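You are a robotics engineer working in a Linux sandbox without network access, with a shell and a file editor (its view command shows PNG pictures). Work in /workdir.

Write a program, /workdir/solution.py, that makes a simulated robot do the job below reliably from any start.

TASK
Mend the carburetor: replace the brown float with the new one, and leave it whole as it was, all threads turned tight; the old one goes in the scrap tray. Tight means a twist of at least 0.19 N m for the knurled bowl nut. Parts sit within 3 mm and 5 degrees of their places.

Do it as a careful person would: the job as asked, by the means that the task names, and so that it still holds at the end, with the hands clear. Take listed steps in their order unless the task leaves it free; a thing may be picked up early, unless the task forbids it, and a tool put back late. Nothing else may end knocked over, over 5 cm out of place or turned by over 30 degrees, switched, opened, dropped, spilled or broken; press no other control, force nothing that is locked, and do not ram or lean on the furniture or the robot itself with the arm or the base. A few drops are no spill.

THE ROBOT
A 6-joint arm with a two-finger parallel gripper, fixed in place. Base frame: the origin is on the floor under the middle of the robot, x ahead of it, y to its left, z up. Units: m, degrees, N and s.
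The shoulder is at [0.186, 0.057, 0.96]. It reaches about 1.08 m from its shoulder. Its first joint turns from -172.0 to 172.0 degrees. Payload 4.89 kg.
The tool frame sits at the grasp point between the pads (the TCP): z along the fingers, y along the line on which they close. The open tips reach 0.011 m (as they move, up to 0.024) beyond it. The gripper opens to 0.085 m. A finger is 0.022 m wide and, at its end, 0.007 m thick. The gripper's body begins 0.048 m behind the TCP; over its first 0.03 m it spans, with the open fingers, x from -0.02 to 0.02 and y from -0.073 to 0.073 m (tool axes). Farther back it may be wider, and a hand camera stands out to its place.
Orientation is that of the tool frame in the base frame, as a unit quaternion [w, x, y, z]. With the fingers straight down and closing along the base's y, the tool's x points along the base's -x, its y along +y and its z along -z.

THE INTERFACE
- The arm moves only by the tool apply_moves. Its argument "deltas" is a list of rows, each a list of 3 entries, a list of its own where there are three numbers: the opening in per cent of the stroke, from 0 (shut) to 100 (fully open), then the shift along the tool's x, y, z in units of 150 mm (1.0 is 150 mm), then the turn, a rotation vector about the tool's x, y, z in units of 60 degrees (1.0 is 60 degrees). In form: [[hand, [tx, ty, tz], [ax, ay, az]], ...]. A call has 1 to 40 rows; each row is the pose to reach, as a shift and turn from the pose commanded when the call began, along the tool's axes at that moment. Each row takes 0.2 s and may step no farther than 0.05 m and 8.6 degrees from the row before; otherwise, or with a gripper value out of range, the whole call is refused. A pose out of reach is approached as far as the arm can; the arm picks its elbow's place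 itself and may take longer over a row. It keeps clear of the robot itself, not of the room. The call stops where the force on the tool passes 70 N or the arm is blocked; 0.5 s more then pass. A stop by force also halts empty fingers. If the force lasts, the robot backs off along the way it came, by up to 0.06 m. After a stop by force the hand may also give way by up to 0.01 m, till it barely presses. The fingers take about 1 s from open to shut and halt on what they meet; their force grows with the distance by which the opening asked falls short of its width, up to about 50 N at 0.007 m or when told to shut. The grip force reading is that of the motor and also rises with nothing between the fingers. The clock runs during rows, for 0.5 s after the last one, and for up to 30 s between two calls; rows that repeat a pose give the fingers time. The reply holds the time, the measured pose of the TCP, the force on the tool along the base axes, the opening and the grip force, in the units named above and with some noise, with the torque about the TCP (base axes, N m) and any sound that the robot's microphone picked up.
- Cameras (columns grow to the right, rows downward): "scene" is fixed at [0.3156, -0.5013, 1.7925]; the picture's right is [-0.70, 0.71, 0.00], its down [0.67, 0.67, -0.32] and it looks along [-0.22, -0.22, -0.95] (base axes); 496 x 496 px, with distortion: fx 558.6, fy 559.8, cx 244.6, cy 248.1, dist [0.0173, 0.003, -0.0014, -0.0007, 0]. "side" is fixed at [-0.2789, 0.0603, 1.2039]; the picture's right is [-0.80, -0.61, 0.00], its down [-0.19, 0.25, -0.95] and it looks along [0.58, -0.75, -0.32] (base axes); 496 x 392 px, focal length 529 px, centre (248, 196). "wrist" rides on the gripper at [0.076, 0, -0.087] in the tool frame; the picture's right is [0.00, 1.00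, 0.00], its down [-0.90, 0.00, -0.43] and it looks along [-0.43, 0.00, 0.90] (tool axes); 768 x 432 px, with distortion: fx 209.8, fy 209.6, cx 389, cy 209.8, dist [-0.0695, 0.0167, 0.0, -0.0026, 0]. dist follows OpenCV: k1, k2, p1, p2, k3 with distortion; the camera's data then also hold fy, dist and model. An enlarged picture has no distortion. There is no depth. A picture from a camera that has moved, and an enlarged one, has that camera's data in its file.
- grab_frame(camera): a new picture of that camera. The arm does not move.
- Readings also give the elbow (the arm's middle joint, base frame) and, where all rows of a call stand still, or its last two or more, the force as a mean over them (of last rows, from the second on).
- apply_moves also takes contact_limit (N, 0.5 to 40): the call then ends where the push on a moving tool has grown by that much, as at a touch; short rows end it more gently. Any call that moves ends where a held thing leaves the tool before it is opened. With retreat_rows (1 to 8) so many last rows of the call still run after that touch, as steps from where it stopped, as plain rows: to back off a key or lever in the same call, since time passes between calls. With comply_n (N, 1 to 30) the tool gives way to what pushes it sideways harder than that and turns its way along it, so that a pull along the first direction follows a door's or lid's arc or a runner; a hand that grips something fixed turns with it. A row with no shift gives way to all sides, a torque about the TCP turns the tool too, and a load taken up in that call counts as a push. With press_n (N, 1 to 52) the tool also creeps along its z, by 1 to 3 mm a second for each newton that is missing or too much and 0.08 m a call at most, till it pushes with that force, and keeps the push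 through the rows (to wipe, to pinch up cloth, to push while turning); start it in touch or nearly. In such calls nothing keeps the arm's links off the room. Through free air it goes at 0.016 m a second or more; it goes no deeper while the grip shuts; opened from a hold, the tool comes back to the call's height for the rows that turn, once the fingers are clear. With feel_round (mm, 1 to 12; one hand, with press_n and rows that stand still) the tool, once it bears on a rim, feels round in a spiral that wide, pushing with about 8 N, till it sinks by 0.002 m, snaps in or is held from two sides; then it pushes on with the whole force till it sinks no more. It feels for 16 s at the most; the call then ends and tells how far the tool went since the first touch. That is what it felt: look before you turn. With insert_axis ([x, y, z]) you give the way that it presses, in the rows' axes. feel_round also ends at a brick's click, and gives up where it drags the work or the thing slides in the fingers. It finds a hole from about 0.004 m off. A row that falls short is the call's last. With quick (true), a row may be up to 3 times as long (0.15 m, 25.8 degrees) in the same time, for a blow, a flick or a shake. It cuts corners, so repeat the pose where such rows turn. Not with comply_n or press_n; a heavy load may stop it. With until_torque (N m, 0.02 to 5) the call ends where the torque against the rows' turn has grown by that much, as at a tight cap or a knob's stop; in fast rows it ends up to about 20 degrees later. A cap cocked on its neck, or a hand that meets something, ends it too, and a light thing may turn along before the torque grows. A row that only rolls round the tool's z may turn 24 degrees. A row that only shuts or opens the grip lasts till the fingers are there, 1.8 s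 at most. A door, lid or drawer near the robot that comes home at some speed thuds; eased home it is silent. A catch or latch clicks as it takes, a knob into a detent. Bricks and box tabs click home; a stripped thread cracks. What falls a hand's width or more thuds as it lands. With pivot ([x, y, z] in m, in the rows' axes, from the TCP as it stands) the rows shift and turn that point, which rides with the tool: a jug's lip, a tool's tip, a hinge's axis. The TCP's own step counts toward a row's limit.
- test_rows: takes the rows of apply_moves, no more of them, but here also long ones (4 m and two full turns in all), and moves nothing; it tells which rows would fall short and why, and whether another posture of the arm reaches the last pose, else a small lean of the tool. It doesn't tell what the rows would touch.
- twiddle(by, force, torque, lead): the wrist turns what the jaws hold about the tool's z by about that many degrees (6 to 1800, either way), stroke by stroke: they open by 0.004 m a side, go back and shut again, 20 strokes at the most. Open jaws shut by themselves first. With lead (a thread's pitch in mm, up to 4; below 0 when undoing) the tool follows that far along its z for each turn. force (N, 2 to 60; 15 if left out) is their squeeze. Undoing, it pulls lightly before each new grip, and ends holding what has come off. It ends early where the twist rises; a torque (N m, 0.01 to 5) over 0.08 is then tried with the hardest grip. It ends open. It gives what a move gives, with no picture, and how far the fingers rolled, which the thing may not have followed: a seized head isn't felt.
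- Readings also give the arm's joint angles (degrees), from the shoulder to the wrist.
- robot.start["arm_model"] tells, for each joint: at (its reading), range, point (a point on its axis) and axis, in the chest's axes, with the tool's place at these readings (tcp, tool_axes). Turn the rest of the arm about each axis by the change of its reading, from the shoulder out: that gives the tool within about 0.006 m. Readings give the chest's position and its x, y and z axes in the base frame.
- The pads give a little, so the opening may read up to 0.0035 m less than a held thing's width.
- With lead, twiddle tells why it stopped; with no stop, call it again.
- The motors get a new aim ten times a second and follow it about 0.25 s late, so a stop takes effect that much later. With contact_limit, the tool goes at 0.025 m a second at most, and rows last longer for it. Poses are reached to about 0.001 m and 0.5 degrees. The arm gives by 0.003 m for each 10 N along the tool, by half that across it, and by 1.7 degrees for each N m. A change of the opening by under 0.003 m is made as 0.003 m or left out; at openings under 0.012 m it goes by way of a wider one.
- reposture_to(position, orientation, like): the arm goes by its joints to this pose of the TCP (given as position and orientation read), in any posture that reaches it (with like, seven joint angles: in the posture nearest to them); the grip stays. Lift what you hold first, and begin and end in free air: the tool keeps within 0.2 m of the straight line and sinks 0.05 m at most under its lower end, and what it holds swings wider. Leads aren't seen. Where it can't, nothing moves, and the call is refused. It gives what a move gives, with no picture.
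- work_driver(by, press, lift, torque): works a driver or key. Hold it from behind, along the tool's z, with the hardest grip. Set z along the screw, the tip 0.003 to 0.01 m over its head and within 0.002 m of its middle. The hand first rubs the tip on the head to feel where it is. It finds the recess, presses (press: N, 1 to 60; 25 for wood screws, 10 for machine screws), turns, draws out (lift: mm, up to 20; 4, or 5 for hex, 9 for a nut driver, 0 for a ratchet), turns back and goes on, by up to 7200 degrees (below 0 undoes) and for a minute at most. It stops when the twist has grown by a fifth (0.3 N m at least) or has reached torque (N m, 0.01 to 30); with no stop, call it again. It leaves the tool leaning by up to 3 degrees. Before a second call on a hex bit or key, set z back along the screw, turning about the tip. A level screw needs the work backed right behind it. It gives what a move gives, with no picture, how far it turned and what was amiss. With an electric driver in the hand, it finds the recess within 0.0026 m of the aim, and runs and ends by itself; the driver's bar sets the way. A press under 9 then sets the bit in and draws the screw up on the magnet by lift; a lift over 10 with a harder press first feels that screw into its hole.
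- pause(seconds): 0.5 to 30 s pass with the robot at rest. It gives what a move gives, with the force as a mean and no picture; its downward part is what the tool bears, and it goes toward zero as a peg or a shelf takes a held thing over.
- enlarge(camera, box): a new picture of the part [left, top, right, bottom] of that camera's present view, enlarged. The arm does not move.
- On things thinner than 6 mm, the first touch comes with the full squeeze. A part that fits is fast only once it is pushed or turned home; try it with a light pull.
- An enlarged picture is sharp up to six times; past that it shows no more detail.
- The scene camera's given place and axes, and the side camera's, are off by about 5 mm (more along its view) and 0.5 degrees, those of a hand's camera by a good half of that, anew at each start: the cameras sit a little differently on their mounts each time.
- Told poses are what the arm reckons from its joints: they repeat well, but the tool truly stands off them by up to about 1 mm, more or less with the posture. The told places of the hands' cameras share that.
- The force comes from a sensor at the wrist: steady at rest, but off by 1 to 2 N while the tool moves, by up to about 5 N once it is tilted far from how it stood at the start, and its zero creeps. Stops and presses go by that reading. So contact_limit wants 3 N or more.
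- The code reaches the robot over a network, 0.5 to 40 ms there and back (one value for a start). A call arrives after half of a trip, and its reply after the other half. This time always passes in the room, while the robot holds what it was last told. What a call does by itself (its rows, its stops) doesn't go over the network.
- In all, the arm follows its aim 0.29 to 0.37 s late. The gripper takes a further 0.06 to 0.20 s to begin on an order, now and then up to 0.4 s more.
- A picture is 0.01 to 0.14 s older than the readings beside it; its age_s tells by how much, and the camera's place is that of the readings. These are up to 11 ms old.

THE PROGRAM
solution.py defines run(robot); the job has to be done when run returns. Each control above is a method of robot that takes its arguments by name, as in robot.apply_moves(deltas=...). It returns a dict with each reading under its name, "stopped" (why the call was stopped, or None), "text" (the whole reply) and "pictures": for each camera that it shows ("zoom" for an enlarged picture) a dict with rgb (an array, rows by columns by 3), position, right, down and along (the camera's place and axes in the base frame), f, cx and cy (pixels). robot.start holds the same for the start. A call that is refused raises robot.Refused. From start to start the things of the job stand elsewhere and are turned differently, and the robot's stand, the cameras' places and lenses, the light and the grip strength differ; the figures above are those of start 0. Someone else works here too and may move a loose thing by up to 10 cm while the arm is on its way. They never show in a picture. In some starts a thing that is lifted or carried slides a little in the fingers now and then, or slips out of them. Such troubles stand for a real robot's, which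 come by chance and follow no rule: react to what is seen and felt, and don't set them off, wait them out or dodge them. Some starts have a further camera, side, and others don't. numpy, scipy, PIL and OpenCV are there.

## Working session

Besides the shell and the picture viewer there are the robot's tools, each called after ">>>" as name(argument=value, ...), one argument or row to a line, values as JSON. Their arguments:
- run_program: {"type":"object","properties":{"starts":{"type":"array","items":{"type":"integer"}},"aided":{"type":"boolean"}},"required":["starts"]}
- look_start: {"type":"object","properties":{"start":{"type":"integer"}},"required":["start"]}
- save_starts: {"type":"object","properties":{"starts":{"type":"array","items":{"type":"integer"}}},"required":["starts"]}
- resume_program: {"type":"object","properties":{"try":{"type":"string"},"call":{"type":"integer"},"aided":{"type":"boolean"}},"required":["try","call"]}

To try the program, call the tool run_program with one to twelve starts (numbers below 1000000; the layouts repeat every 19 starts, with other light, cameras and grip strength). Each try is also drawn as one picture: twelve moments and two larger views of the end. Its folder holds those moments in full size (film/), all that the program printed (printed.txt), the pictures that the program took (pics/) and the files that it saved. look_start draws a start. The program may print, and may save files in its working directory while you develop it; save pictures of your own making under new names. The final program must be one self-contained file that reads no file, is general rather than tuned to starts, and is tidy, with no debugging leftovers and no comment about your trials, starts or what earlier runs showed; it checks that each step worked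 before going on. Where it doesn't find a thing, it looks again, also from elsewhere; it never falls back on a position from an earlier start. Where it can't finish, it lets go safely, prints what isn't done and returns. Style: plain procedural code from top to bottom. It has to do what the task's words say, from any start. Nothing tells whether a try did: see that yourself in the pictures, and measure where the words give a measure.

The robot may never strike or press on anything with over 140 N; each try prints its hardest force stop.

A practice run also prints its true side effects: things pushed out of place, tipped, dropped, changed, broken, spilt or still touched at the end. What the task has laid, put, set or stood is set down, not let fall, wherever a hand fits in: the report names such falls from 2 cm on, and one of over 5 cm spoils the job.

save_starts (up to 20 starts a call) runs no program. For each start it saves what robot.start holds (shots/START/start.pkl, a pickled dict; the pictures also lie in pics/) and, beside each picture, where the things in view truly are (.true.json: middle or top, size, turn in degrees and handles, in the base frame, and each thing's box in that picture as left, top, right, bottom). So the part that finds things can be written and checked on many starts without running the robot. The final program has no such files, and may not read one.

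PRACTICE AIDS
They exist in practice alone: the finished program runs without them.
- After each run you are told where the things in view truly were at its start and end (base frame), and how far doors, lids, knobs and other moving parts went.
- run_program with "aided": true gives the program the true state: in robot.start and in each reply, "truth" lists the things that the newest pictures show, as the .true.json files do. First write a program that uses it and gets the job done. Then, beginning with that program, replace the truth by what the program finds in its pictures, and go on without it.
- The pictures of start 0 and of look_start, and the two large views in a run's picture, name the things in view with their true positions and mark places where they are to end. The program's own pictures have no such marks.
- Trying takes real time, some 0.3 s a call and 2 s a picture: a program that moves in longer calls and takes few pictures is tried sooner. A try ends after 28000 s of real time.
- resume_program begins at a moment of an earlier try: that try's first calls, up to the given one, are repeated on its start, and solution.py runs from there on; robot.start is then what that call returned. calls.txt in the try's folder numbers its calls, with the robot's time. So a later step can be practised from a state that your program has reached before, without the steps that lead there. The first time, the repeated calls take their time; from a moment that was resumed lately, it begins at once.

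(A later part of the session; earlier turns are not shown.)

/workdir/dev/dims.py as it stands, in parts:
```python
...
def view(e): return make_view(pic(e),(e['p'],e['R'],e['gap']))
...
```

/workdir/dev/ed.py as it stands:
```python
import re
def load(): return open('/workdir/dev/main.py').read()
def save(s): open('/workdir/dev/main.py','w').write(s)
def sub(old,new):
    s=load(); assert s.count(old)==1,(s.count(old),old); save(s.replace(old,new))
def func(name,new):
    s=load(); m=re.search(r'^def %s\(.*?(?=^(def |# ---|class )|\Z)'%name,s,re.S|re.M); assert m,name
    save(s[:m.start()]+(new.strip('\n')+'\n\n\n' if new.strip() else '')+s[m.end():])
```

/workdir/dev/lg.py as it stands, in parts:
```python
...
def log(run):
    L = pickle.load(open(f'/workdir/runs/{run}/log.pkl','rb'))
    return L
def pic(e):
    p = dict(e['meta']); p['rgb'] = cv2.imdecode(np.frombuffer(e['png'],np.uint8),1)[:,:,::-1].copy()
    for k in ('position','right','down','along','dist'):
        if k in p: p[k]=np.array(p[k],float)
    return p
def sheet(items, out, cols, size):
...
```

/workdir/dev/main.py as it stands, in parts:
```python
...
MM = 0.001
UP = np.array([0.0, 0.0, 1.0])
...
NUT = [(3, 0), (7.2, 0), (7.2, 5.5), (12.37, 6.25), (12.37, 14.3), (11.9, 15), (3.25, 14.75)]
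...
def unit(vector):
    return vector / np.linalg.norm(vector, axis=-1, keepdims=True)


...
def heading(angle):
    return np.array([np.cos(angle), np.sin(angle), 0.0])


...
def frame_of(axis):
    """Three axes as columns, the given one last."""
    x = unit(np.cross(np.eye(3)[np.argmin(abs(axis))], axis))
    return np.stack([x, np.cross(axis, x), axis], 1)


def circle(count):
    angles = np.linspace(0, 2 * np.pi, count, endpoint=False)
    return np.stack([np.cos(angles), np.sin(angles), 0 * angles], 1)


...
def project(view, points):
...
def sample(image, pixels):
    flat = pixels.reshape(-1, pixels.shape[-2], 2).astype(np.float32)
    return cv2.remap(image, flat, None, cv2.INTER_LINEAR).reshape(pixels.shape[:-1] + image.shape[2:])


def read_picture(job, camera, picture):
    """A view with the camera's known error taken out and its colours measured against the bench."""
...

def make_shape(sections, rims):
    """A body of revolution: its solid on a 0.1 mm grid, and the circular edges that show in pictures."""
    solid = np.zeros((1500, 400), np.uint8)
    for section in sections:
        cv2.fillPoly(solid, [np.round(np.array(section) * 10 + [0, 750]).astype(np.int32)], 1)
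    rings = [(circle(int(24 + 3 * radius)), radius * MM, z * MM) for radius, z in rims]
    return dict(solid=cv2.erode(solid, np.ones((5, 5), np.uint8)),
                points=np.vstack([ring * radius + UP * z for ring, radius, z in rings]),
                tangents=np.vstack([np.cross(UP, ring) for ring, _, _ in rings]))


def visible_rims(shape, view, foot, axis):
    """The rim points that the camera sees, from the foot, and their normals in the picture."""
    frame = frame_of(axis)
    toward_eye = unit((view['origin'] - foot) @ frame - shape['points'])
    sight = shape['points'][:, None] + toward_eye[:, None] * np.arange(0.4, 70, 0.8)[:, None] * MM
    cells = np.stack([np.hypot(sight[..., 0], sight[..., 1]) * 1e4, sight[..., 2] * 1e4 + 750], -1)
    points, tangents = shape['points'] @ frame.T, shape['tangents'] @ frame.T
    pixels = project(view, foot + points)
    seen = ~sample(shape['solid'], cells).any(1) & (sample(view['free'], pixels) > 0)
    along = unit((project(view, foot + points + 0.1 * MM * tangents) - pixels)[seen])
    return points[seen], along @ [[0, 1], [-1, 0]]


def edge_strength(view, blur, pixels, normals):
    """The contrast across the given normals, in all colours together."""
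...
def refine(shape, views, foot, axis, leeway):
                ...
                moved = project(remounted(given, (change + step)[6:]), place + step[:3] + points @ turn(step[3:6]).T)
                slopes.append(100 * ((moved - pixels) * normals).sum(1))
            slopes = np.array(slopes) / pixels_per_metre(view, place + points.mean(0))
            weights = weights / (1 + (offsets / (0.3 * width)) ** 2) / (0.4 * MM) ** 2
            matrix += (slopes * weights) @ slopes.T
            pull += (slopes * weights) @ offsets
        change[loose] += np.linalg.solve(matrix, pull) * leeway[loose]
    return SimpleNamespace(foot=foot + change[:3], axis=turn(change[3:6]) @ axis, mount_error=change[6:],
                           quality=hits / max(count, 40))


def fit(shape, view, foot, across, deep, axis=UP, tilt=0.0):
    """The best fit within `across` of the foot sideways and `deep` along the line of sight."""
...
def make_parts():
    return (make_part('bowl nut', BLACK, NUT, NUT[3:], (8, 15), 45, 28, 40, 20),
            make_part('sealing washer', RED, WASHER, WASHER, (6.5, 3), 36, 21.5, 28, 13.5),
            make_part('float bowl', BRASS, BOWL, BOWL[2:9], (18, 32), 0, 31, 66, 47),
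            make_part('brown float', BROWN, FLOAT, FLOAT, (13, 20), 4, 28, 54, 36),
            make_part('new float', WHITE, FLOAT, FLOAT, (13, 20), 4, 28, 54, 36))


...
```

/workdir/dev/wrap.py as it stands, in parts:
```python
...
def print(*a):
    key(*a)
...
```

```bash
cd /workdir && sed -n '615,700p' runs/017_start10/out.txt | cut -c1-300 | grep -v "fit q\|enlarge\|> measure" | head -40; echo; awk '/> screw_on/{c++} c>=1' runs/017_start2/out.txt | cut -c1-330 | grep -v "fit q\|enlarge\|> measure" | head -80
```

```text
[293 533.6]       apply_moves {} 2 position: [0.8748, -0.1198, 0.8908]; wrist_force: [0.1, 0.4, 0.9]; moment: [-0.06, 0.0, 0.01]; finger_gap: 0.0249; gripper_force: 19.7
[294 535.6]       apply_moves {'contact_limit': 4} 7 position: [0.874, -0.1199, 0.8774]; wrist_force: [-0.8, -0.3, -0.2]; moment: [-0.07, -0.09, 0.03]; finger_gap: 0.0249; gripper_force: 19.4; stopped in row 7: the force on the tool changed by as much as was asked; the commanded pose now lies on the
[295 537.0]       apply_moves {} 2 position: [0.874, -0.1198, 0.8787]; wrist_force: [-0.4, 0.6, 0.6]; mean force: [-0.33, 0.31, 0.58]; moment: [-0.08, -0.07, 0.01]; finger_gap: 0.0399; gripper_force: 0.1
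[295 537.0]     < set_down True 
[295 537.0]   < thread_on True 
[295 537.0]   > find bowl nut
[296 538.1]     apply_moves {} 2 position: [0.8743, -0.1198, 0.9121]; wrist_force: [0.0, 0.4, 0.3]; moment: [-0.05, 0.0, 0.01]; finger_gap: 0.0399; gripper_force: 0.1
[297 539.1]     apply_moves {} 2 position: [0.8743, -0.1198, 0.912]; wrist_force: [0.1, 0.6, 0.4]; mean force: [-0.03, 0.52, 0.31]; moment: [-0.09, 0.02, 0.01]; finger_gap: 0.0399; gripper_force: 0.0
[298 539.1]     test_rows every row is in reach
[299 540.2]     apply_moves {} 2 position: [0.873, -0.12, 0.9119]; wrist_force: [0.3, 0.3, 0.3]; moment: [-0.03, 0.02, 0.01]; finger_gap: 0.0399; gripper_force: 0.1
[300 540.2]     grab_frame wrist pic 90
[301 540.2]     KEY measure off bowl nut [-0.0, -0.4, -3.3] q 0.75
[301 540.2]     < measure bowl nut  guess [873.3, -119.7, 854.0] true ([875.0, -120.0, 846.5], 180, True) q 0.75 place [875.0, -120.4, 843.2] free-place [0.0, -0.0, -0.1] ERR [-0.0, -0.4, -3.3]
[301 540.2]   < find bowl nut  
[301 540.2] < transfer bowl nut  
[301 540.2] > screw_on
[302 541.6]   apply_moves {} 2 position: [0.8753, -0.1206, 0.9119]; wrist_force: [0.2, 0.5, 0.5]; moment: [-0.08, 0.03, 0.0]; finger_gap: 0.0399; gripper_force: 0.0
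[303 541.6]   KEY measure off bowl nut [-0.0, -0.4, -3.7] q 0.74
[303 541.6]   < measure bowl nut  guess [875.0, -120.4, 843.2] true ([875.0, -120.0, 846.5], 180, True) q 0.74 place [875.0, -120.4, 842.8] free-place [0.2, 0.1, -0.4] ERR [-0.0, -0.4, -3.7]
[304 544.6]   apply_moves {'contact_limit': 6} 11 position: [0.8754, -0.1205, 0.8712]; wrist_force: [0.4, 0.4, 0.9]; moment: [-0.04, 0.02, 0.03]; finger_gap: 0.0399; gripper_force: 0.2
[305 586.5]   twiddle {'by': 540, 'lead': 1, 'force': 20, 'torque': 0.25} 0 position: [0.8756, -0.1201, 0.8705]; wrist_force: [-0.3, 0.4, 0.6]; mean force: [-0.37, 0.27, 0.52]; moment: [-0.04, -0.06, 0.02]; finger_gap: 0.0375; gripper_force: 0.0; fingers rolled: 540.0; strokes: 5
[306 587.5]   apply_moves {} 2 position: [0.8748, -0.1211, 0.8708]; wrist_force: [0.2, 0.4, 0.4]; moment: [-0.05, 0.02, 0.02]; finger_gap: 0.0408; gripper_force: 0.0
[307 587.5]   KEY measure off bowl nut [-0.0, -0.4, -3.4] q 0.84
[307 587.5]   < measure bowl nut  guess [875.0, -120.4, 842.5] true ([875.0, -120.0, 846.5], 180, True) q 0.84 place [875.0, -120.4, 843.1] free-place [-0.1, -0.1, 0.2] ERR [-0.0, -0.4, -3.4]
[308 589.0]   apply_moves {'contact_limit': 6} 2 position: [0.8748, -0.1209, 0.8706]; wrist_force: [0.1, 0.5, 0.4]; moment: [-0.06, 0.0, 0.02]; finger_gap: 0.0408; gripper_force: 0.1
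[309 630.1]   twiddle {'by': 540, 'lead': 1, 'force': 20, 'torque': 0.25} 0 position: [0.8754, -0.1206, 0.8715]; wrist_force: [-0.3, 0.2, 0.3]; mean force: [-0.11, 0.31, 0.41]; moment: [-0.03, -0.04, 0.01]; finger_gap: 0.0375; gripper_force: 0.0; fingers rolled: 540.0; strokes: 5
[310 631.2]   apply_moves {} 2 position: [0.8747, -0.12, 0.8717]; wrist_force: [0.2, 0.3, 0.5]; moment: [-0.04, 0.02, 0.01]; finger_gap: 0.0408; gripper_force: 0.0
[311 631.2]   KEY measure off bowl nut [1.0, -0.4, -4.0] q 0.83
[311 631.2]   < measure bowl nut  guess [875.0, -120.4, 843.5] true ([874.0, -120.0, 846.5], 180, True) q 0.83 place [875.0, -120.4, 842.5] free-place [-0.4, -0.3, 0.5] ERR [1.0, -0.4, -4.0]
[312 632.5]   apply_moves {'contact_limit': 6} 2 position: [0.8746, -0.1202, 0.8705]; wrist_force: [-0.2, 0.2, 0.6]; moment: [-0.03, -0.03, 0.02]; finger_gap: 0.0408; gripper_force: 0.0
[313 673.7]   twiddle {'by': 540, 'lead': 1, 'force': 20, 'torque': 0.25} 0 position: [0.8751, -0.1203, 0.87]; wrist_force: [-0.4, 0.6, 0.4]; mean force: [-0.24, 0.49, 0.51]; moment: [-0.09, -0.07, 0.01]; finger_gap: 0.0375; gripper_force: 0.0; fingers rolled: 540.0; strokes: 5
[314 674.8]   apply_moves {} 2 position: [0.8752, -0.1205, 0.8701]; wrist_force: [-0.1, 0.2, 0.3]; moment: [-0.04, -0.03, 0.0]; finger_gap: 0.0408; gripper_force: 0.0
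[315 674.8]   KEY measure off bowl nut [-0.0, -0.4, -3.2] q 0.83
[315 674.8]   < measure bowl nut  guess [875.0, -120.4, 842.0] true ([875.0, -120.0, 846.5], 180, True) q 0.83 place [875.0, -120.4, 843.3] free-place [0.1, -0.3, -0.2] ERR [-0.0, -0.4, -3.2]
[316 676.1]   apply_moves {'contact_limit': 6} 2 position: [0.8752, -0.1205, 0.8708]; wrist_force: [0.0, 0.4, 0.1]; moment: [-0.06, -0.02, 0.01]; finger_gap: 0.0408; gripper_force: 0.1
[317 718.1]   twiddle {'by': 540, 'lead': 1, 'force': 20, 'torque': 0.25} 0 position: [0.8754, -0.1206, 0.8701]; wrist_force: [-0.2, 0.1, -0.1]; mean force: [0.01, 0.18, -0.19]; moment: [-0.01, -0.03, 0.0]; finger_gap: 0.0375; gripper_force: 0.0; fingers rolled: 540.0; strokes: 5
[318 719.2]   apply_moves {} 2 position: [0.8753, -0.1204, 0.87]; wrist_force: [-0.2, 0.0, 0.1]; moment: [-0.01, -0.04, 0.01]; finger_gap: 0.0408; gripper_force: 0.1
[319 719.2]   < measure bowl nut  guess [875.0, -120.4, 842.1] true ([875.0, -120.0, 846.5], 180, True) q 0.79 place [875.0, -120.4, 844.3] free-place [0.9, -0.2, -1.3] ERR [-0.0, -0.4, -2.2]
[320 720.5]   apply_moves {'contact_limit': 6} 2 position: [0.8752, -0.1203, 0.8723]; wrist_force: [-0.4, 0.3, -0.2]; moment: [-0.05, -0.06, 0.0]; finger_gap: 0.0408; gripper_force: 0.0
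[321 761.4]   twiddle {'by': 540, 'lead': 1, 'force': 20, 'torque': 0.25} 0 position: [0.8758, -0.1207, 0.8714]; wrist_force: [-0.1, 0.0, 0.1]; mean force: [-0.02, 0.08, 0.06]; moment: [0.01, -0.02, 0.03]; finger_gap: 0.0375; gripper_force: 0.0; fingers rolled: 540.0; strokes: 5

[259 504.4] > screw_on
[260 505.7]   apply_moves {} 2 position: [0.8752, -0.22, 0.9092]; wrist_force: [-0.3, 0.3, 0.5]; moment: [-0.06, -0.05, 0.01]; finger_gap: 0.04; gripper_force: 0.1
[261 505.7]   < measure bowl nut  guess [875.1, -220.3, 852.3] true ([875.0, -220.0, 852.5], 0, True) q 0.93 place [875.1, -220.3, 852.3] free-place [0.2, 0.1, -0.3] ERR [0.1, -0.3, -0.2]
[262 508.2]   apply_moves {'contact_limit': 6} 8 position: [0.8752, -0.2202, 0.8808]; wrist_force: [0.2, -0.2, 1.0]; moment: [0.02, -0.01, 0.0]; finger_gap: 0.04; gripper_force: 0.1
[263 549.6]   twiddle {'by': 540, 'lead': 1, 'force': 20, 'torque': 0.25} 0 position: [0.8756, -0.2204, 0.8797]; wrist_force: [1.1, 0.5, 0.5]; mean force: [0.9, 0.19, 0.65]; moment: [-0.1, 0.14, 0.01]; finger_gap: 0.0376; gripper_force: 0.0; fingers rolled: 540.0; strokes: 5
[264 550.6]   apply_moves {} 2 position: [0.8748, -0.2205, 0.8796]; wrist_force: [0.9, 0.4, 0.1]; moment: [-0.07, 0.11, -0.01]; finger_gap: 0.0408; gripper_force: 0.1
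[265 550.6]   < measure bowl nut  guess [875.1, -220.3, 851.7] true ([875.0, -220.0, 851.5], 0, True) q 0.95 place [875.1, -220.3, 851.0] free-place [-0.0, 0.2, 0.1] ERR [0.1, -0.3, -0.5]
[266 552.0]   apply_moves {'contact_limit': 6} 2 position: [0.8748, -0.2204, 0.8794]; wrist_force: [0.9, 0.4, -0.1]; moment: [-0.06, 0.1, 0.0]; finger_gap: 0.0408; gripper_force: 0.1
[267 593.0]   twiddle {'by': 540, 'lead': 1, 'force': 20, 'torque': 0.25} 0 position: [0.8746, -0.2198, 0.8774]; wrist_force: [1.0, 0.3, 0.5]; mean force: [0.86, 0.23, 0.44]; moment: [-0.04, 0.13, -0.01]; finger_gap: 0.0376; gripper_force: 0.0; fingers rolled: 540.0; strokes: 5
[268 594.0]   apply_moves {} 2 position: [0.8756, -0.2199, 0.8774]; wrist_force: [0.6, 0.4, 0.7]; moment: [-0.06, 0.06, 0.0]; finger_gap: 0.0408; gripper_force: 0.0
[269 594.0]   < measure bowl nut  guess [875.1, -220.3, 849.4] true ([875.0, -220.0, 849.5], 0, True) q 0.96 place [875.1, -220.3, 849.6] free-place [-0.0, 0.2, 0.1] ERR [0.1, -0.3, 0.1]
[270 595.3]   apply_moves {'contact_limit': 6} 2 position: [0.8755, -0.2209, 0.8774]; wrist_force: [0.2, 0.3, 0.4]; moment: [-0.05, 0.01, -0.02]; finger_gap: 0.0408; gripper_force: 0.0
[271 636.9]   twiddle {'by': 540, 'lead': 1, 'force': 20, 'torque': 0.25} 0 position: [0.8747, -0.2198, 0.8761]; wrist_force: [1.2, 0.6, 0.6]; mean force: [1.4, 0.4, 0.67]; moment: [-0.08, 0.16, 0.0]; finger_gap: 0.0376; gripper_force: 0.1; fingers rolled: 540.0; strokes: 5
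[272 637.9]   apply_moves {} 2 position: [0.8748, -0.2199, 0.8759]; wrist_force: [0.9, 0.3, 0.2]; moment: [-0.06, 0.1, 0.0]; finger_gap: 0.0408; gripper_force: 0.1
[273 637.9]   < measure bowl nut  guess [875.1, -220.3, 848.1] true ([875.0, -220.0, 848.5], 0, True) q 0.93 place [875.1, -220.3, 848.0] free-place [0.0, -0.1, -0.1] ERR [0.1, -0.3, -0.5]
[274 639.2]   apply_moves {'contact_limit': 6} 2 position: [0.8748, -0.2201, 0.876]; wrist_force: [1.0, 0.3, -0.2]; moment: [-0.05, 0.11, 0.01]; finger_gap: 0.0408; gripper_force: 0.0
[275 680.8]   twiddle {'by': 540, 'lead': 1, 'force': 20, 'torque': 0.25} 0 position: [0.8753, -0.2202, 0.8748]; wrist_force: [0.4, 1.4, 0.0]; mean force: [0.5, 1.52, 0.23]; moment: [-0.21, 0.04, 0.01]; finger_gap: 0.0376; gripper_force: 0.1; fingers rolled: 540.0; strokes: 5
[276 681.9]   apply_moves {} 2 position: [0.8742, -0.2201, 0.8747]; wrist_force: [0.7, 0.8, -0.3]; moment: [-0.14, 0.07, 0.0]; finger_gap: 0.0408; gripper_force: 0.1
[277 681.9]   < measure bowl nut  guess [875.1, -220.3, 846.8] true ([875.0, -220.0, 846.5], 0, True) q 0.97 place [875.1, -220.3, 846.7] free-place [0.0, -0.2, -0.1] ERR [0.1, -0.3, 0.2]
[278 683.1]   apply_moves {'contact_limit': 6} 2 position: [0.8753, -0.2204, 0.8744]; wrist_force: [0.7, 0.3, 0.2]; moment: [-0.05, 0.05, -0.01]; finger_gap: 0.0408; gripper_force: 0.0
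[279 697.7]   twiddle {'by': 540, 'lead': 1, 'force': 20, 'torque': 0.25} 0 position: [0.8749, -0.2203, 0.8746]; wrist_force: [0.9, 0.5, 0.6]; mean force: [1.12, 0.5, 0.57]; moment: [-0.1, 0.11, -0.01]; finger_gap: 0.0371; gripper_force: 0.0; fingers rolled: 26.0; strokes: 2; stopped: the twist at the wrist rose to the torque as
[280 699.3]   apply_moves {} 5 position: [0.875, -0.2204, 0.8744]; wrist_force: [0.9, 0.1, 0.7]; moment: [-0.02, 0.11, 0.0]; finger_gap: 0.04; gripper_force: 0.1
[281 699.3]   < measure bowl nut  guess [875.1, -220.3, 846.6] true ([875.0, -220.0, 846.5], 0, True) q 0.97 place [875.1, -220.3, 846.2] free-place [-0.0, 0.1, 0.1] ERR [0.1, -0.3, -0.3]
[282 700.6]   apply_moves {'contact_limit': 6} 2 position: [0.875, -0.2204, 0.8745]; wrist_force: [1.1, 0.3, 1.2]; moment: [-0.05, 0.13, 0.0]; finger_gap: 0.04; gripper_force: 0.0
[282 700.6] < screw_on  
[282 700.6] > tighten
[283 702.3]   apply_moves {} 5 position: [0.875, -0.2204, 0.8745]; wrist_force: [0.6, 1.2, 0.5]; moment: [-0.19, 0.1, 0.01]; finger_gap: 0.04; gripper_force: 0.1
[284 703.3]   pause {'seconds': 0.5} 0 position: [0.875, -0.2204, 0.8745]; wrist_force: [0.7, 1.1, 0.7]; mean force: [0.66, 1.01, 0.54]; moment: [-0.18, 0.12, 0.01]; finger_gap: 0.04; gripper_force: 0.0
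[285 704.3]   pause {'seconds': 0.5} 0 position: [0.875, -0.2204, 0.8745]; wrist_force: [0.9, 1.2, 0.5]; mean force: [0.67, 1.02, 0.52]; moment: [-0.19, 0.13, 0.02]; finger_gap: 0.04; gripper_force: 0.1
[286 705.3]   pause {'seconds': 0.5} 0 position: [0.875, -0.2205, 0.8745]; wrist_force: [0.9, 0.7, 0.5]; mean force: [0.68, 1.02, 0.53]; moment: [-0.13, 0.13, 0.01]; finger_gap: 0.04; gripper_force: 0.0
[287 706.4]   pause {'seconds': 0.5} 0 position: [0.875, -0.2204, 0.8745]; wrist_force: [0.8, 0.9, 0.3]; mean force: [0.67, 1.04, 0.54]; moment: [-0.15, 0.12, 0.01]; finger_gap: 0.04; gripper_force: 0.0
[288 708.0]   apply_moves {} 2 position: [0.8749, -0.2203, 0.8745]; wrist_force: [0.3, 2.6, 1.1]; mean force: [0.56, 1.27, 0.69]; moment: [-0.29, 0.14, 0.04]; finger_gap: 0.024; gripper_force: 45.6
[289 709.0]   apply_moves {} 2 position: [0.875, -0.2203, 0.8745]; wrist_force: [0.4, 2.5, 0.8]; moment: [-0.22, 0.01, 0.21]; finger_gap: 0.024; gripper_force: 45.6
[290 710.0]   apply_moves {} 2 position: [0.875, -0.2203, 0.8745]; wrist_force: [0.9, 0.7, 0.9]; moment: [-0.08, 0.1, 0.21]; finger_gap: 0.024; gripper_force: 45.8
[291 711.0]   apply_moves {} 2 position: [0.875, -0.2203, 0.8745]; wrist_force: [0.8, 2.2, 0.5]; moment: [-0.16, 0.06, 0.27]; finger_gap: 0.024; gripper_force: 46.0
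[292 712.1]   apply_moves {} 2 position: [0.875, -0.2203, 0.8745]; wrist_force: [0.5, -0.3, 0.8]; moment: [0.07, 0.16, 0.23]; finger_gap: 0.0243; gripper_force: 46.1
[293 713.1]   apply_moves {} 2 position: [0.875, -0.2203, 0.8745]; wrist_force: [1.2, 0.3, 0.2]; moment: [-0.26, 0.14, 0.25]; finger_gap: 0.0243; gripper_force: 45.9
[294 714.1]   apply_moves {} 2 position: [0.875, -0.2203, 0.8745]; wrist_force: [0.5, 1.2, 1.2]; moment: [-0.1, 0.1, 0.32]; finger_gap: 0.0243; gripper_force: 45.9
[295 715.6]   apply_moves {} 2 position: [0.875, -0.2204, 0.8745]; wrist_force: [0.9, 0.2, 0.3]; mean force: [0.89, 0.25, 0.38]; moment: [-0.03, 0.11, -0.01]; finger_gap: 0.04; gripper_force: 0.1
[295 715.6] < tighten  
[295 715.6] KEY The carburetor is mended.
[295 715.6] > withdraw
[296 716.8]   apply_moves {} 2 position: [0.875, -0.2204, 0.8745]; wrist_force: [0.9, 0.3, 0.3]; mean force: [0.88, 0.29, 0.4]; moment: [-0.04, 0.09, -0.01]; finger_gap: 0.0483; gripper_force: 0.0
[297 717.8]   apply_moves {} 2 position: [0.875, -0.2201, 0.9099]; wrist_force: [0.1, 0.8, -0.5]; moment: [-0.14, 0.02, 0.01]; finger_gap: 0.0483; gripper_force: 0.1
[298 717.8]   test_rows every row is in reach
[299 719.5]   apply_moves {} 5 position: [0.7778, -0.1935, 1.0293]; wrist_force: [0.7, 1.2, 0.5]; moment: [-0.19, 0.08, 0.0]; finger_gap: 0.048; gripper_force: 0.1
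[300 719.5]   grab_frame wrist pic 88
[300 719.5] < withdraw  
```

```bash
cd /workdir && grep -h -B3 -A0 "slipped out" runs/01[4-7]*/out.txt | grep -v "test_rows" | cut -c1-250; grep -l "slipped out" runs/01[4-7]*/out.txt
```

```text
[48 252.1]     apply_moves {} 3 position: [0.8245, -0.1708, 0.9102]; wrist_force: [-0.1, 0.8, 0.1]; moment: [-0.1, 0.0, -0.01]; finger_gap: 0.024; gripper_force: 20.4
[50 254.7]     apply_moves {} 20 position: [0.7641, -0.2079, 0.9103]; wrist_force: [0.1, 0.5, -0.3]; moment: [-0.05, 0.02, 0.01]; finger_gap: 0.02; gripper_force: 0.0; stopped in row 10: the held thing left the tool; the commanded pose is now the mea
[50 254.7]     KEY The bowl nut slipped out of the fingers.
--
[233 475.2]     apply_moves {} 3 position: [0.7564, -0.1201, 0.8113]; wrist_force: [0.2, 0.7, 0.6]; moment: [-0.09, 0.02, 0.0]; finger_gap: 0.024; gripper_force: 20.0
[235 476.7]     apply_moves {} 7 position: [0.8379, -0.12, 0.8988]; wrist_force: [-0.4, 0.7, 0.3]; moment: [-0.11, -0.06, 0.01]; finger_gap: 0.0201; gripper_force: 0.1; stopped in row 5: the held thing left the tool; the commanded pose is now the mea
[235 476.7]     KEY The bowl nut slipped out of the fingers.
--
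[178 407.2]   < take float bowl True float bowl q 0.92 offset [-0.0, -0.0, 31.3] HELDERR ([0.1, 0.0, 0.6], 0)
[178 407.2]   > thread_on
[179 409.0]     apply_moves {} 3 position: [0.6327, -0.1732, 0.8146]; wrist_force: [0.1, -0.2, -0.2]; moment: [0.03, 0.01, -0.03]; finger_gap: 0.0468; gripper_force: 0.1; stopped in row 3: the held thing left the tool; the commanded pose is now the m
[179 409.0]     KEY The float bowl slipped out of the fingers.
--
[247 487.9]   < take bowl nut True bowl nut q 0.98 offset [-1.2, 0.2, 28.2] HELDERR ([0.8, 0.2, -0.1], 1)
[247 487.9]   > thread_on
[248 489.5]     apply_moves {} 3 position: [0.7079, -0.1964, 0.8119]; wrist_force: [0.5, 0.0, -0.3]; moment: [-0.01, 0.09, -0.03]; finger_gap: 0.0194; gripper_force: 0.0; stopped in row 3: the held thing left the tool; the commanded pose is now the m
[248 489.5]     KEY The bowl nut slipped out of the fingers.
--
[181 408.6]     apply_moves {} 3 position: [0.7015, -0.2518, 0.8149]; wrist_force: [0.4, 0.1, -0.8]; moment: [0.0, 0.07, -0.02]; finger_gap: 0.0515; gripper_force: 18.9
[183 410.4]     apply_moves {} 17 position: [0.752, -0.2185, 0.8701]; wrist_force: [-0.1, 0.3, 0.2]; moment: [-0.05, -0.01, -0.01]; finger_gap: 0.0467; gripper_force: 0.1; stopped in row 7: the held thing left the tool; the commanded pose is now the 
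[183 410.4]     KEY The float bowl slipped out of the fingers.
--
[229 444.5]     apply_moves {} 3 position: [0.0306, -0.595, 0.8084]; wrist_force: [0.5, -1.1, -0.2]; moment: [0.15, 0.09, 0.0]; finger_gap: 0.0176; gripper_force: 20.3
[231 446.1]     apply_moves {} 11 position: [0.0039, -0.6904, 0.8264]; wrist_force: [0.4, -1.3, -0.2]; moment: [0.2, 0.07, -0.01]; finger_gap: 0.014; gripper_force: 0.1; stopped in row 6: the held thing left the tool; the commanded pose is now the me
[231 446.1]     KEY The sealing washer slipped out of the fingers.
runs/016_start16/out.txt
runs/017_start10/out.txt
runs/017_start15/out.txt
runs/017_start16/out.txt
runs/017_start7/out.txt
```

```bash
cd /workdir && awk '/slipped out/{c++} c>=1' runs/017_start15/out.txt | cut -c1-220 | grep -v "apply_moves\|test_rows\|> measure\|KEY measure" | head -50; python - <<'E'
import sys; sys.path.insert(0,'dev')
from lg import *
items=[]
L=log('017_start10')
for i in (70,71,76,77,78,79): items.append((pic(L[i])['rgb'],f'10 {i} '+L[i]['tag']))
L=log('017_start15')
for i,e in enumerate(L):
    if int(e['tag'].split()[0])>248 and len(items)<15: items.append((pic(e)['rgb'],f'15 {i} '+e['tag']))
sheet(items,'/tmp/m1.png',3,600)
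import pickle
s=pickle.load(open('shots/3/start.pkl','rb'))
print(s['arm_model'])
E
```

```text
[179 409.0]     KEY The float bowl slipped out of the fingers.
[180 411.5]     pause {'seconds': 2} 0 position: [0.6328, -0.1732, 0.8146]; wrist_force: [0.3, -0.1, 0.0]; mean force: [0.07, -0.12, -0.02]; moment: [0.02, 0.04, -0.02]; finger_gap: 0.0468; gripper_force: 0.1
[180 411.5]     > check_hold
[180 411.5]     < check_hold False 
[180 411.5]   < thread_on False 
[180 411.5]   > find float bowl
[185 415.5]     grab_frame wrist pic 57
[186 415.5]       enlarge wrist pic 58
[186 415.5]       fit q 0.22 [635.6, -181.4, 739.4]
[186 415.5]     < measure float bowl  guess [632.7, -173.2, 740.4] true ([636.0, -184.0, 739.8], 0, True)
[187 415.5]     grab_frame wrist pic 59
[190 417.5]     grab_frame wrist pic 60
[191 417.5]       enlarge wrist pic 61
[191 417.5]       fit q 0.94 [636.1, -183.7, 740.1]
[191 417.5]     < measure float bowl  guess [635.9, -184.7, 740.4] true ([636.0, -184.0, 739.8], 0, True) q 0.94 place [636.0, -183.8, 740.4] free-place [0.1, 0.0, -0.3] ERR [0.0, 0.2, 0.6]
[191 417.5]   < find float bowl  
[191 417.5]   > take float bowl
[196 427.7]       enlarge wrist pic 62
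[196 427.7]       fit q 0.93 [636.3, -184.0, 740.4]
[196 427.7]     < measure float bowl  guess [636.0, -183.8, 740.4] true ([636.0, -184.0, 739.8], 0, True) q 0.93 place [636.3, -184.0, 740.4] free-place [-0.0, 0.0, 0.0] ERR [0.3, 0.0, 0.6]
[198 430.0]       enlarge wrist pic 63
[198 430.0]       fit q 0.92 [636.3, -183.5, 740.5]
[198 430.0]     < measure float bowl  guess [636.3, -184.0, 740.4] true ([636.0, -184.0, 739.8], 0, True) q 0.92 place [636.4, -183.5, 740.4] free-place [-0.1, 0.0, 0.1] ERR [0.4, 0.5, 0.6]
[198 430.0]   < take float bowl True float bowl q 0.92 offset [-0.0, 0.1, 30.8] HELDERR ([0.4, 0.5, 0.6], 0)
[198 430.0]   > thread_on
[201 434.6]     > check_hold
[202 434.6]       enlarge wrist pic 64
[202 434.6]       fit q 0.92 [824.9, -169.7, 870.7]
[202 434.6]     < check_hold True float bowl q 0.92 offset [-0.0, 0.1, 30.8] HELDERR ([-0.0, 0.4, 0.8], 1)
[202 434.6]     > set_down
[205 441.5]     < set_down True 
[205 441.5]   < thread_on True 
[205 441.5]   > find float bowl
[210 444.8]     grab_frame wrist pic 65
[211 444.8]       enlarge wrist pic 66
[211 444.8]       fit q 0.82 [824.6, -169.9, 808.4]
[211 444.8]     < measure float bowl  guess [824.9, -169.7, 808.4] true ([825.0, -170.0, 807.8], 0, True) q 0.82 place [824.9, -169.7, 807.8] free-place [-0.4, -0.2, 0.6] ERR [-0.1, 0.3, -0.0]
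[211 444.8]   < find float bowl  
[211 444.8] < transfer float bowl  
[211 444.8] > transfer sealing washer
[211 444.8]   > find sealing washer
[215 448.9]     grab_frame wrist pic 67
[216 448.9]       enlarge wrist pic 68
[216 448.9]       fit q 0.82 [698.1, -277.1, 741.0]
[216 448.9]     < measure sealing washer  guess [698.5, -277.3, 740.4] true ([698.0, -278.0, 739.6], 0, True) q 0.82 place [698.3, -277.2, 740.4] free-place [-0.2, 0.1, 0.6] ERR [0.3, 0.8, 0.8]
[216 448.9]   < find sealing washer  
[216 448.9]   > take sealing washer
[221 458.9]       enlarge wrist pic 69
[221 458.9]       fit q 1.00 [699.1, -277.6, 740.1]
[221 458.9]     < measure sealing washer  guess [698.3, -277.2, 740.4] true ([698.0, -278.0, 739.6], 0, True) q 1.00 place [698.9, -277.5, 740.4] free-place [0.2, -0.1, -0.3] ERR [0.9, 0.5, 0.8]
{'at': [-24.87, -0.67, 0.0, 99.09, 98.44, 90.01, -24.85], 'range': [[-170.0, 170.0], [-95.0, 112.0], [0.0, 0.0], [2.0, 164.0], [-66.0, 273.0], [-170.0, 170.0], [-175.0, 175.0]], 'point': [[0.06, 0.0, 0.0], [0.118, 0.1252, 0.0], [0.118, 0.1252, 0.0], [0.0584, 0.0085, 0.425], [0.4102, -0.1546, 0.3676], [0.4636, -0.0394, 0.3676], [0.5544, -0.0815, 0.2677]], 'axis': [[0.0, 0.0, 1.0], [0.4205, 0.9073, 0.0], [0.0, 0.0, 0.0], [0.4205, 0.9073, 0.0], [-0.4205, -0.9073, 0.0], [-0.9073, 0.4205, -0.0005], [0.0004, -0.0004, -1.0]], 'slides': [False, False, False, False, False, False, False], 'tcp': [0.5545, -0.0815, 0.1256], 'tool_axes': [[-1.0, 0.0003, -0.0004], [0.0003, 1.0, -0.0004], [0.0004, -0.0004, -1.0]]}
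```

View /tmp/m1.png

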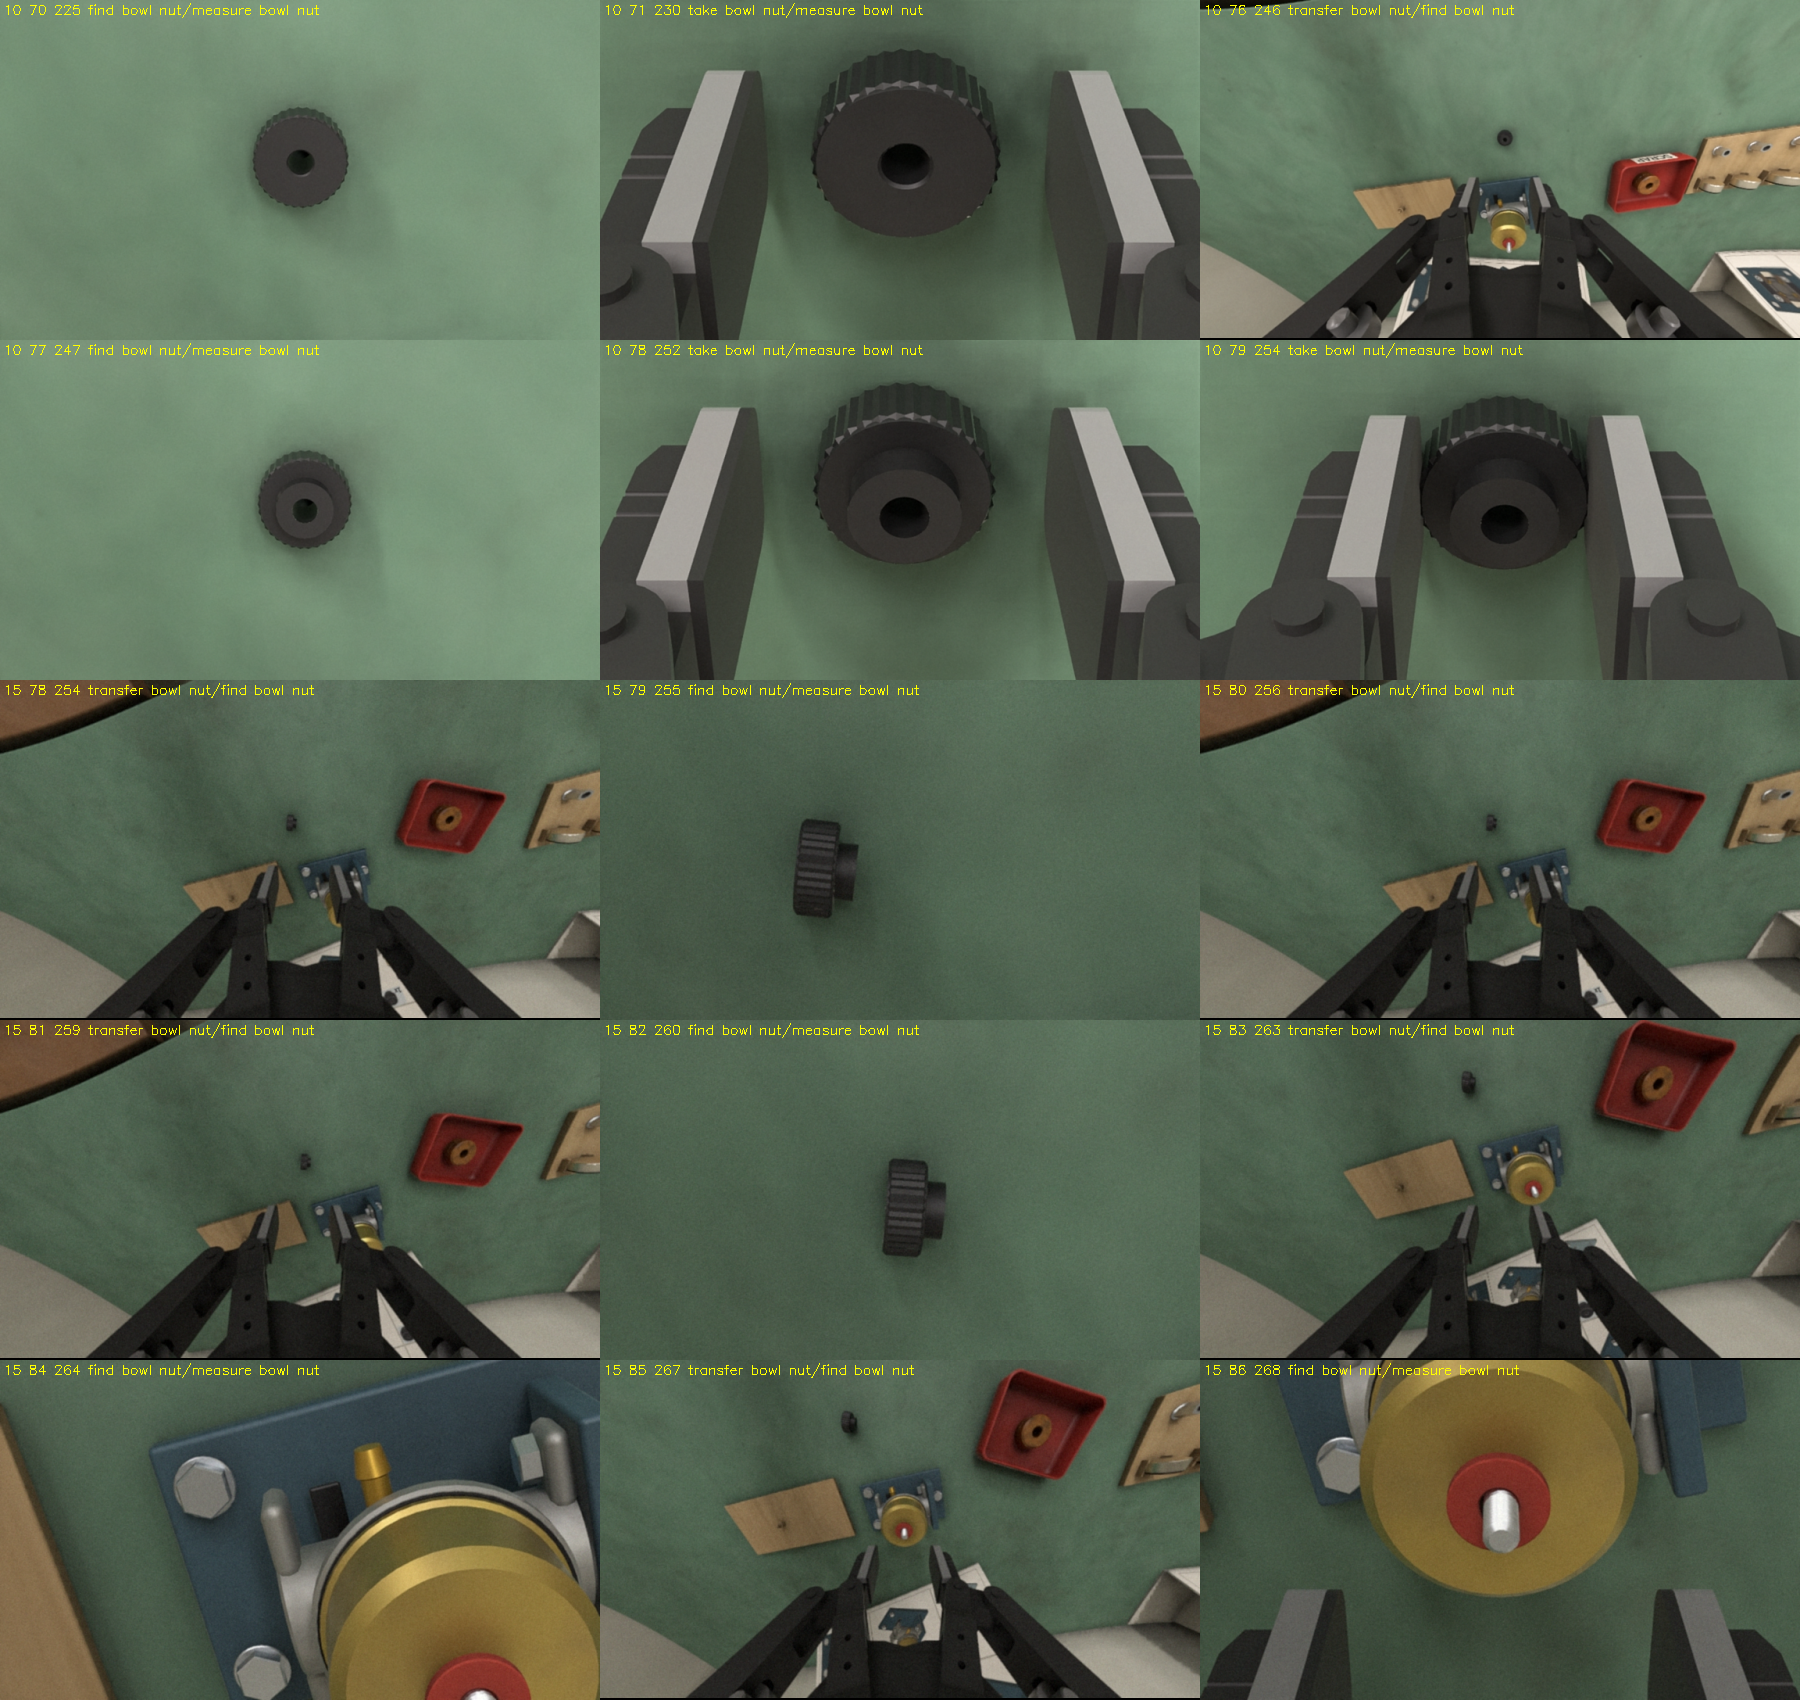

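```bash
cd /workdir && cp dev/main.py dev/main_v1.py && python - <<'E'
import sys; sys.path.insert(0,'dev')
from ed import *
func('make_shape','''
def make_shape(sections, rims, walls=()):
    """A body of revolution: its solid on a 0.1 mm grid, and the edges that show in pictures.

    These are its circular rims and, where the sight grazes them, its upright walls.
    """
    solid = np.zeros((1500, 400), np.uint8)
    for section in sections:
        cv2.fillPoly(solid, [np.round(np.array(section) * 10 + [0, 750]).astype(np.int32)], 1)
    edges = []
    for radius, z in rims:
        ring = circle(int(24 + 3 * radius))
        edges.append([(ring * radius + UP * z) * MM, np.cross(UP, ring), 0 * ring])
    for (radius, low), (_, high) in walls:
        ring = circle(72)
        edges += [[(ring * radius + UP * z) * MM, 0 * ring + UP, ring] for z in np.arange(low + 0.7, high, 1.4)]
    points, tangents, wall_normals = np.concatenate(edges, 1)
    return dict(solid=cv2.erode(solid, np.ones((5, 5), np.uint8)), points=points, tangents=tangents,
                wall_normals=wall_normals)
''')
func('visible_rims','''
def visible_rims(shape, view, foot, axis):
    """The edge points that the camera sees, from the foot, and their normals in the picture."""
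    frame = frame_of(axis)
    toward_eye = unit((view['origin'] - foot) @ frame - shape['points'])
    edge = abs((shape['wall_normals'] * toward_eye).sum(1)) < 0.044 * np.linalg.norm(toward_eye[:, :2], axis=1)
    sight = shape['points'][edge, None] + toward_eye[edge, None] * np.arange(0.4, 70, 0.8)[:, None] * MM
    cells = np.stack([np.hypot(sight[..., 0], sight[..., 1]) * 1e4, sight[..., 2] * 1e4 + 750], -1)
    points, tangents = shape['points'][edge] @ frame.T, shape['tangents'][edge] @ frame.T
    pixels = project(view, foot + points)
    seen = ~sample(shape['solid'], cells).any(1) & (sample(view['free'], pixels) > 0)
    along = unit((project(view, foot + points + 0.1 * MM * tangents) - pixels)[seen])
    return points[seen], along @ [[0, 1], [-1, 0]]
''')
sub("quality=hits / max(count, 40))","quality=hits / max(count, 40), hits=hits)")
E
cat > dev/off2.py <<'E'
import sys, time; sys.path.insert(0,'/workdir/dev')
from lg import log, pic, sheet
from main import *
np.set_printoptions(precision=3, suppress=True, linewidth=200)
def view_of(e):
    job=SimpleNamespace(mount_error=e['err'],gap=e['gap'],place=e['p'],axes=e['R'],bench_tint={})
    return read_picture(job,'wrist',pic(e))
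def draw(view,shape,f):
    im=view['rgb'].copy(); pts,_=visible_rims(shape,view,f.foot,f.axis)
    for x,y in project(view,f.foot+pts): cv2.circle(im,(int(round(x)),int(round(y))),1,(255,255,0),-1)
    return im
if __name__=='__main__':
    nut=make_parts()[0]
    shape=make_shape([NUT],NUT,[NUT[1:3],NUT[3:5]])
    items=[]
    for run,ids in (('017_start10',(70,71,77,78,79)),('017_start15',(79,82))):
        L=log(run)
        for i in ids:
            e=L[i]; v=view_of(e); t=[t for t in e['truth'] if t['name']=='knurled bowl nut'][0]
            c=np.array(t['centre'])+[0.002,-0.002,0]; res=[]; t0=time.time()
            for tilt in (0,180,50,90):
                for a in (range(0,360,30) if tilt%180 else [0]):
                    ax=np.cos(np.radians(tilt))*UP+np.sin(np.radians(tilt))*heading(np.radians(a))
                    foot=c-ax*0.0075; foot[2]=0.7405-(nut.hull@frame_of(ax)[2]).min()
                    f=fit(shape,v,foot,0.008,0.008,ax,10 if tilt%180 else 0)
                    res.append((f.quality,f.hits,tilt,a,f,1000*(f.foot[2]+(nut.hull@frame_of(f.axis)[2]).min()-0.74)))
            res.sort(key=lambda r:-r[0])
            print(run,i,t['tilt'],t.get('yaw'),'%.1fs'%(time.time()-t0))
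            for r in res[:5]: print('   q %.2f hits %.0f tilt %d a %d'%r[:4], r[4].axis, 'dz %.1f'%r[5])
            items.append((draw(v,shape,res[0][4]),f'{run} {i}'))
    sheet(items,'/tmp/m1.png',2,768)
E
python dev/off2.py
```

```text
017_start10 70 0 -86.0 2.8s
   q 0.78 hits 159 tilt 0 a 0 [0. 0. 1.] dz 2.4
   q 0.52 hits 102 tilt 50 a 180 [-0.687  0.004  0.727] dz 0.3
   q 0.48 hits 94 tilt 50 a 120 [-0.343  0.615  0.71 ] dz 2.9
   q 0.47 hits 93 tilt 50 a 240 [-0.364 -0.541  0.758] dz 2.1
   q 0.46 hits 91 tilt 50 a 150 [-0.632  0.271  0.726] dz 0.6
017_start10 71 0 -86.0 3.2s
   q 0.99 hits 194 tilt 0 a 0 [0. 0. 1.] dz 1.0
   q 0.61 hits 139 tilt 180 a 0 [ 0.  0. -1.] dz 6.8
   q 0.58 hits 118 tilt 50 a 180 [-0.741  0.074  0.668] dz 1.9
   q 0.55 hits 109 tilt 50 a 150 [-0.764  0.33   0.554] dz 2.4
   q 0.54 hits 106 tilt 50 a 120 [-0.416  0.596  0.687] dz -2.0
017_start10 77 180 -125.0 1.9s
   q 0.77 hits 172 tilt 180 a 0 [ 0.  0. -1.] dz 2.8
   q 0.69 hits 146 tilt 0 a 0 [0. 0. 1.] dz -2.5
   q 0.55 hits 107 tilt 50 a 180 [-0.696  0.056  0.715] dz -4.9
   q 0.52 hits 101 tilt 50 a 120 [-0.353  0.616  0.704] dz -2.6
   q 0.46 hits 90 tilt 50 a 150 [-0.621  0.303  0.722] dz -3.7
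017_start10 78 180 -125.0 3.1s
   q 0.81 hits 158 tilt 0 a 0 [0. 0. 1.] dz -3.8
   q 0.78 hits 179 tilt 180 a 0 [ 0.  0. -1.] dz 2.1
   q 0.55 hits 111 tilt 50 a 180 [-0.691  0.043  0.721] dz -2.7
   q 0.54 hits 110 tilt 50 a 150 [-0.58   0.351  0.735] dz -6.3
   q 0.51 hits 100 tilt 50 a 120 [-0.385  0.626  0.678] dz -6.4
017_start10 79 180 -125.0 1.7s
   q 0.79 hits 125 tilt 0 a 0 [0. 0. 1.] dz -4.0
   q 0.72 hits 144 tilt 180 a 0 [ 0.  0. -1.] dz 2.3
   q 0.52 hits 90 tilt 50 a 210 [-0.612 -0.279  0.74 ] dz -6.0
   q 0.50 hits 89 tilt 50 a 120 [-0.401  0.608  0.685] dz -6.2
   q 0.48 hits 78 tilt 50 a 180 [-0.681  0.017  0.732] dz -3.4
017_start15 79 90 -23.0 1.6s
   q 0.51 hits 115 tilt 90 a 240 [-0.437 -0.899 -0.01 ] dz 5.5
   q 0.49 hits 99 tilt 90 a 60 [0.471 0.882 0.004] dz -6.2
   q 0.40 hits 78 tilt 50 a 150 [-0.697  0.368  0.616] dz 3.5
   q 0.40 hits 83 tilt 50 a 90 [0.028 0.786 0.618] dz 1.2
   q 0.40 hits 85 tilt 50 a 60 [0.35  0.679 0.645] dz -7.9
017_start15 82 90 -23.0 1.5s
   q 0.50 hits 114 tilt 90 a 240 [-0.458 -0.889  0.004] dz -1.3
   q 0.46 hits 103 tilt 180 a 0 [ 0.  0. -1.] dz 9.8
   q 0.46 hits 108 tilt 90 a 30 [ 0.867  0.498 -0.012] dz -7.4
   q 0.43 hits 89 tilt 50 a 30 [0.658 0.421 0.624] dz -2.6
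   q 0.41 hits 95 tilt 90 a 60 [0.457 0.889 0.03 ] dz -6.1
```

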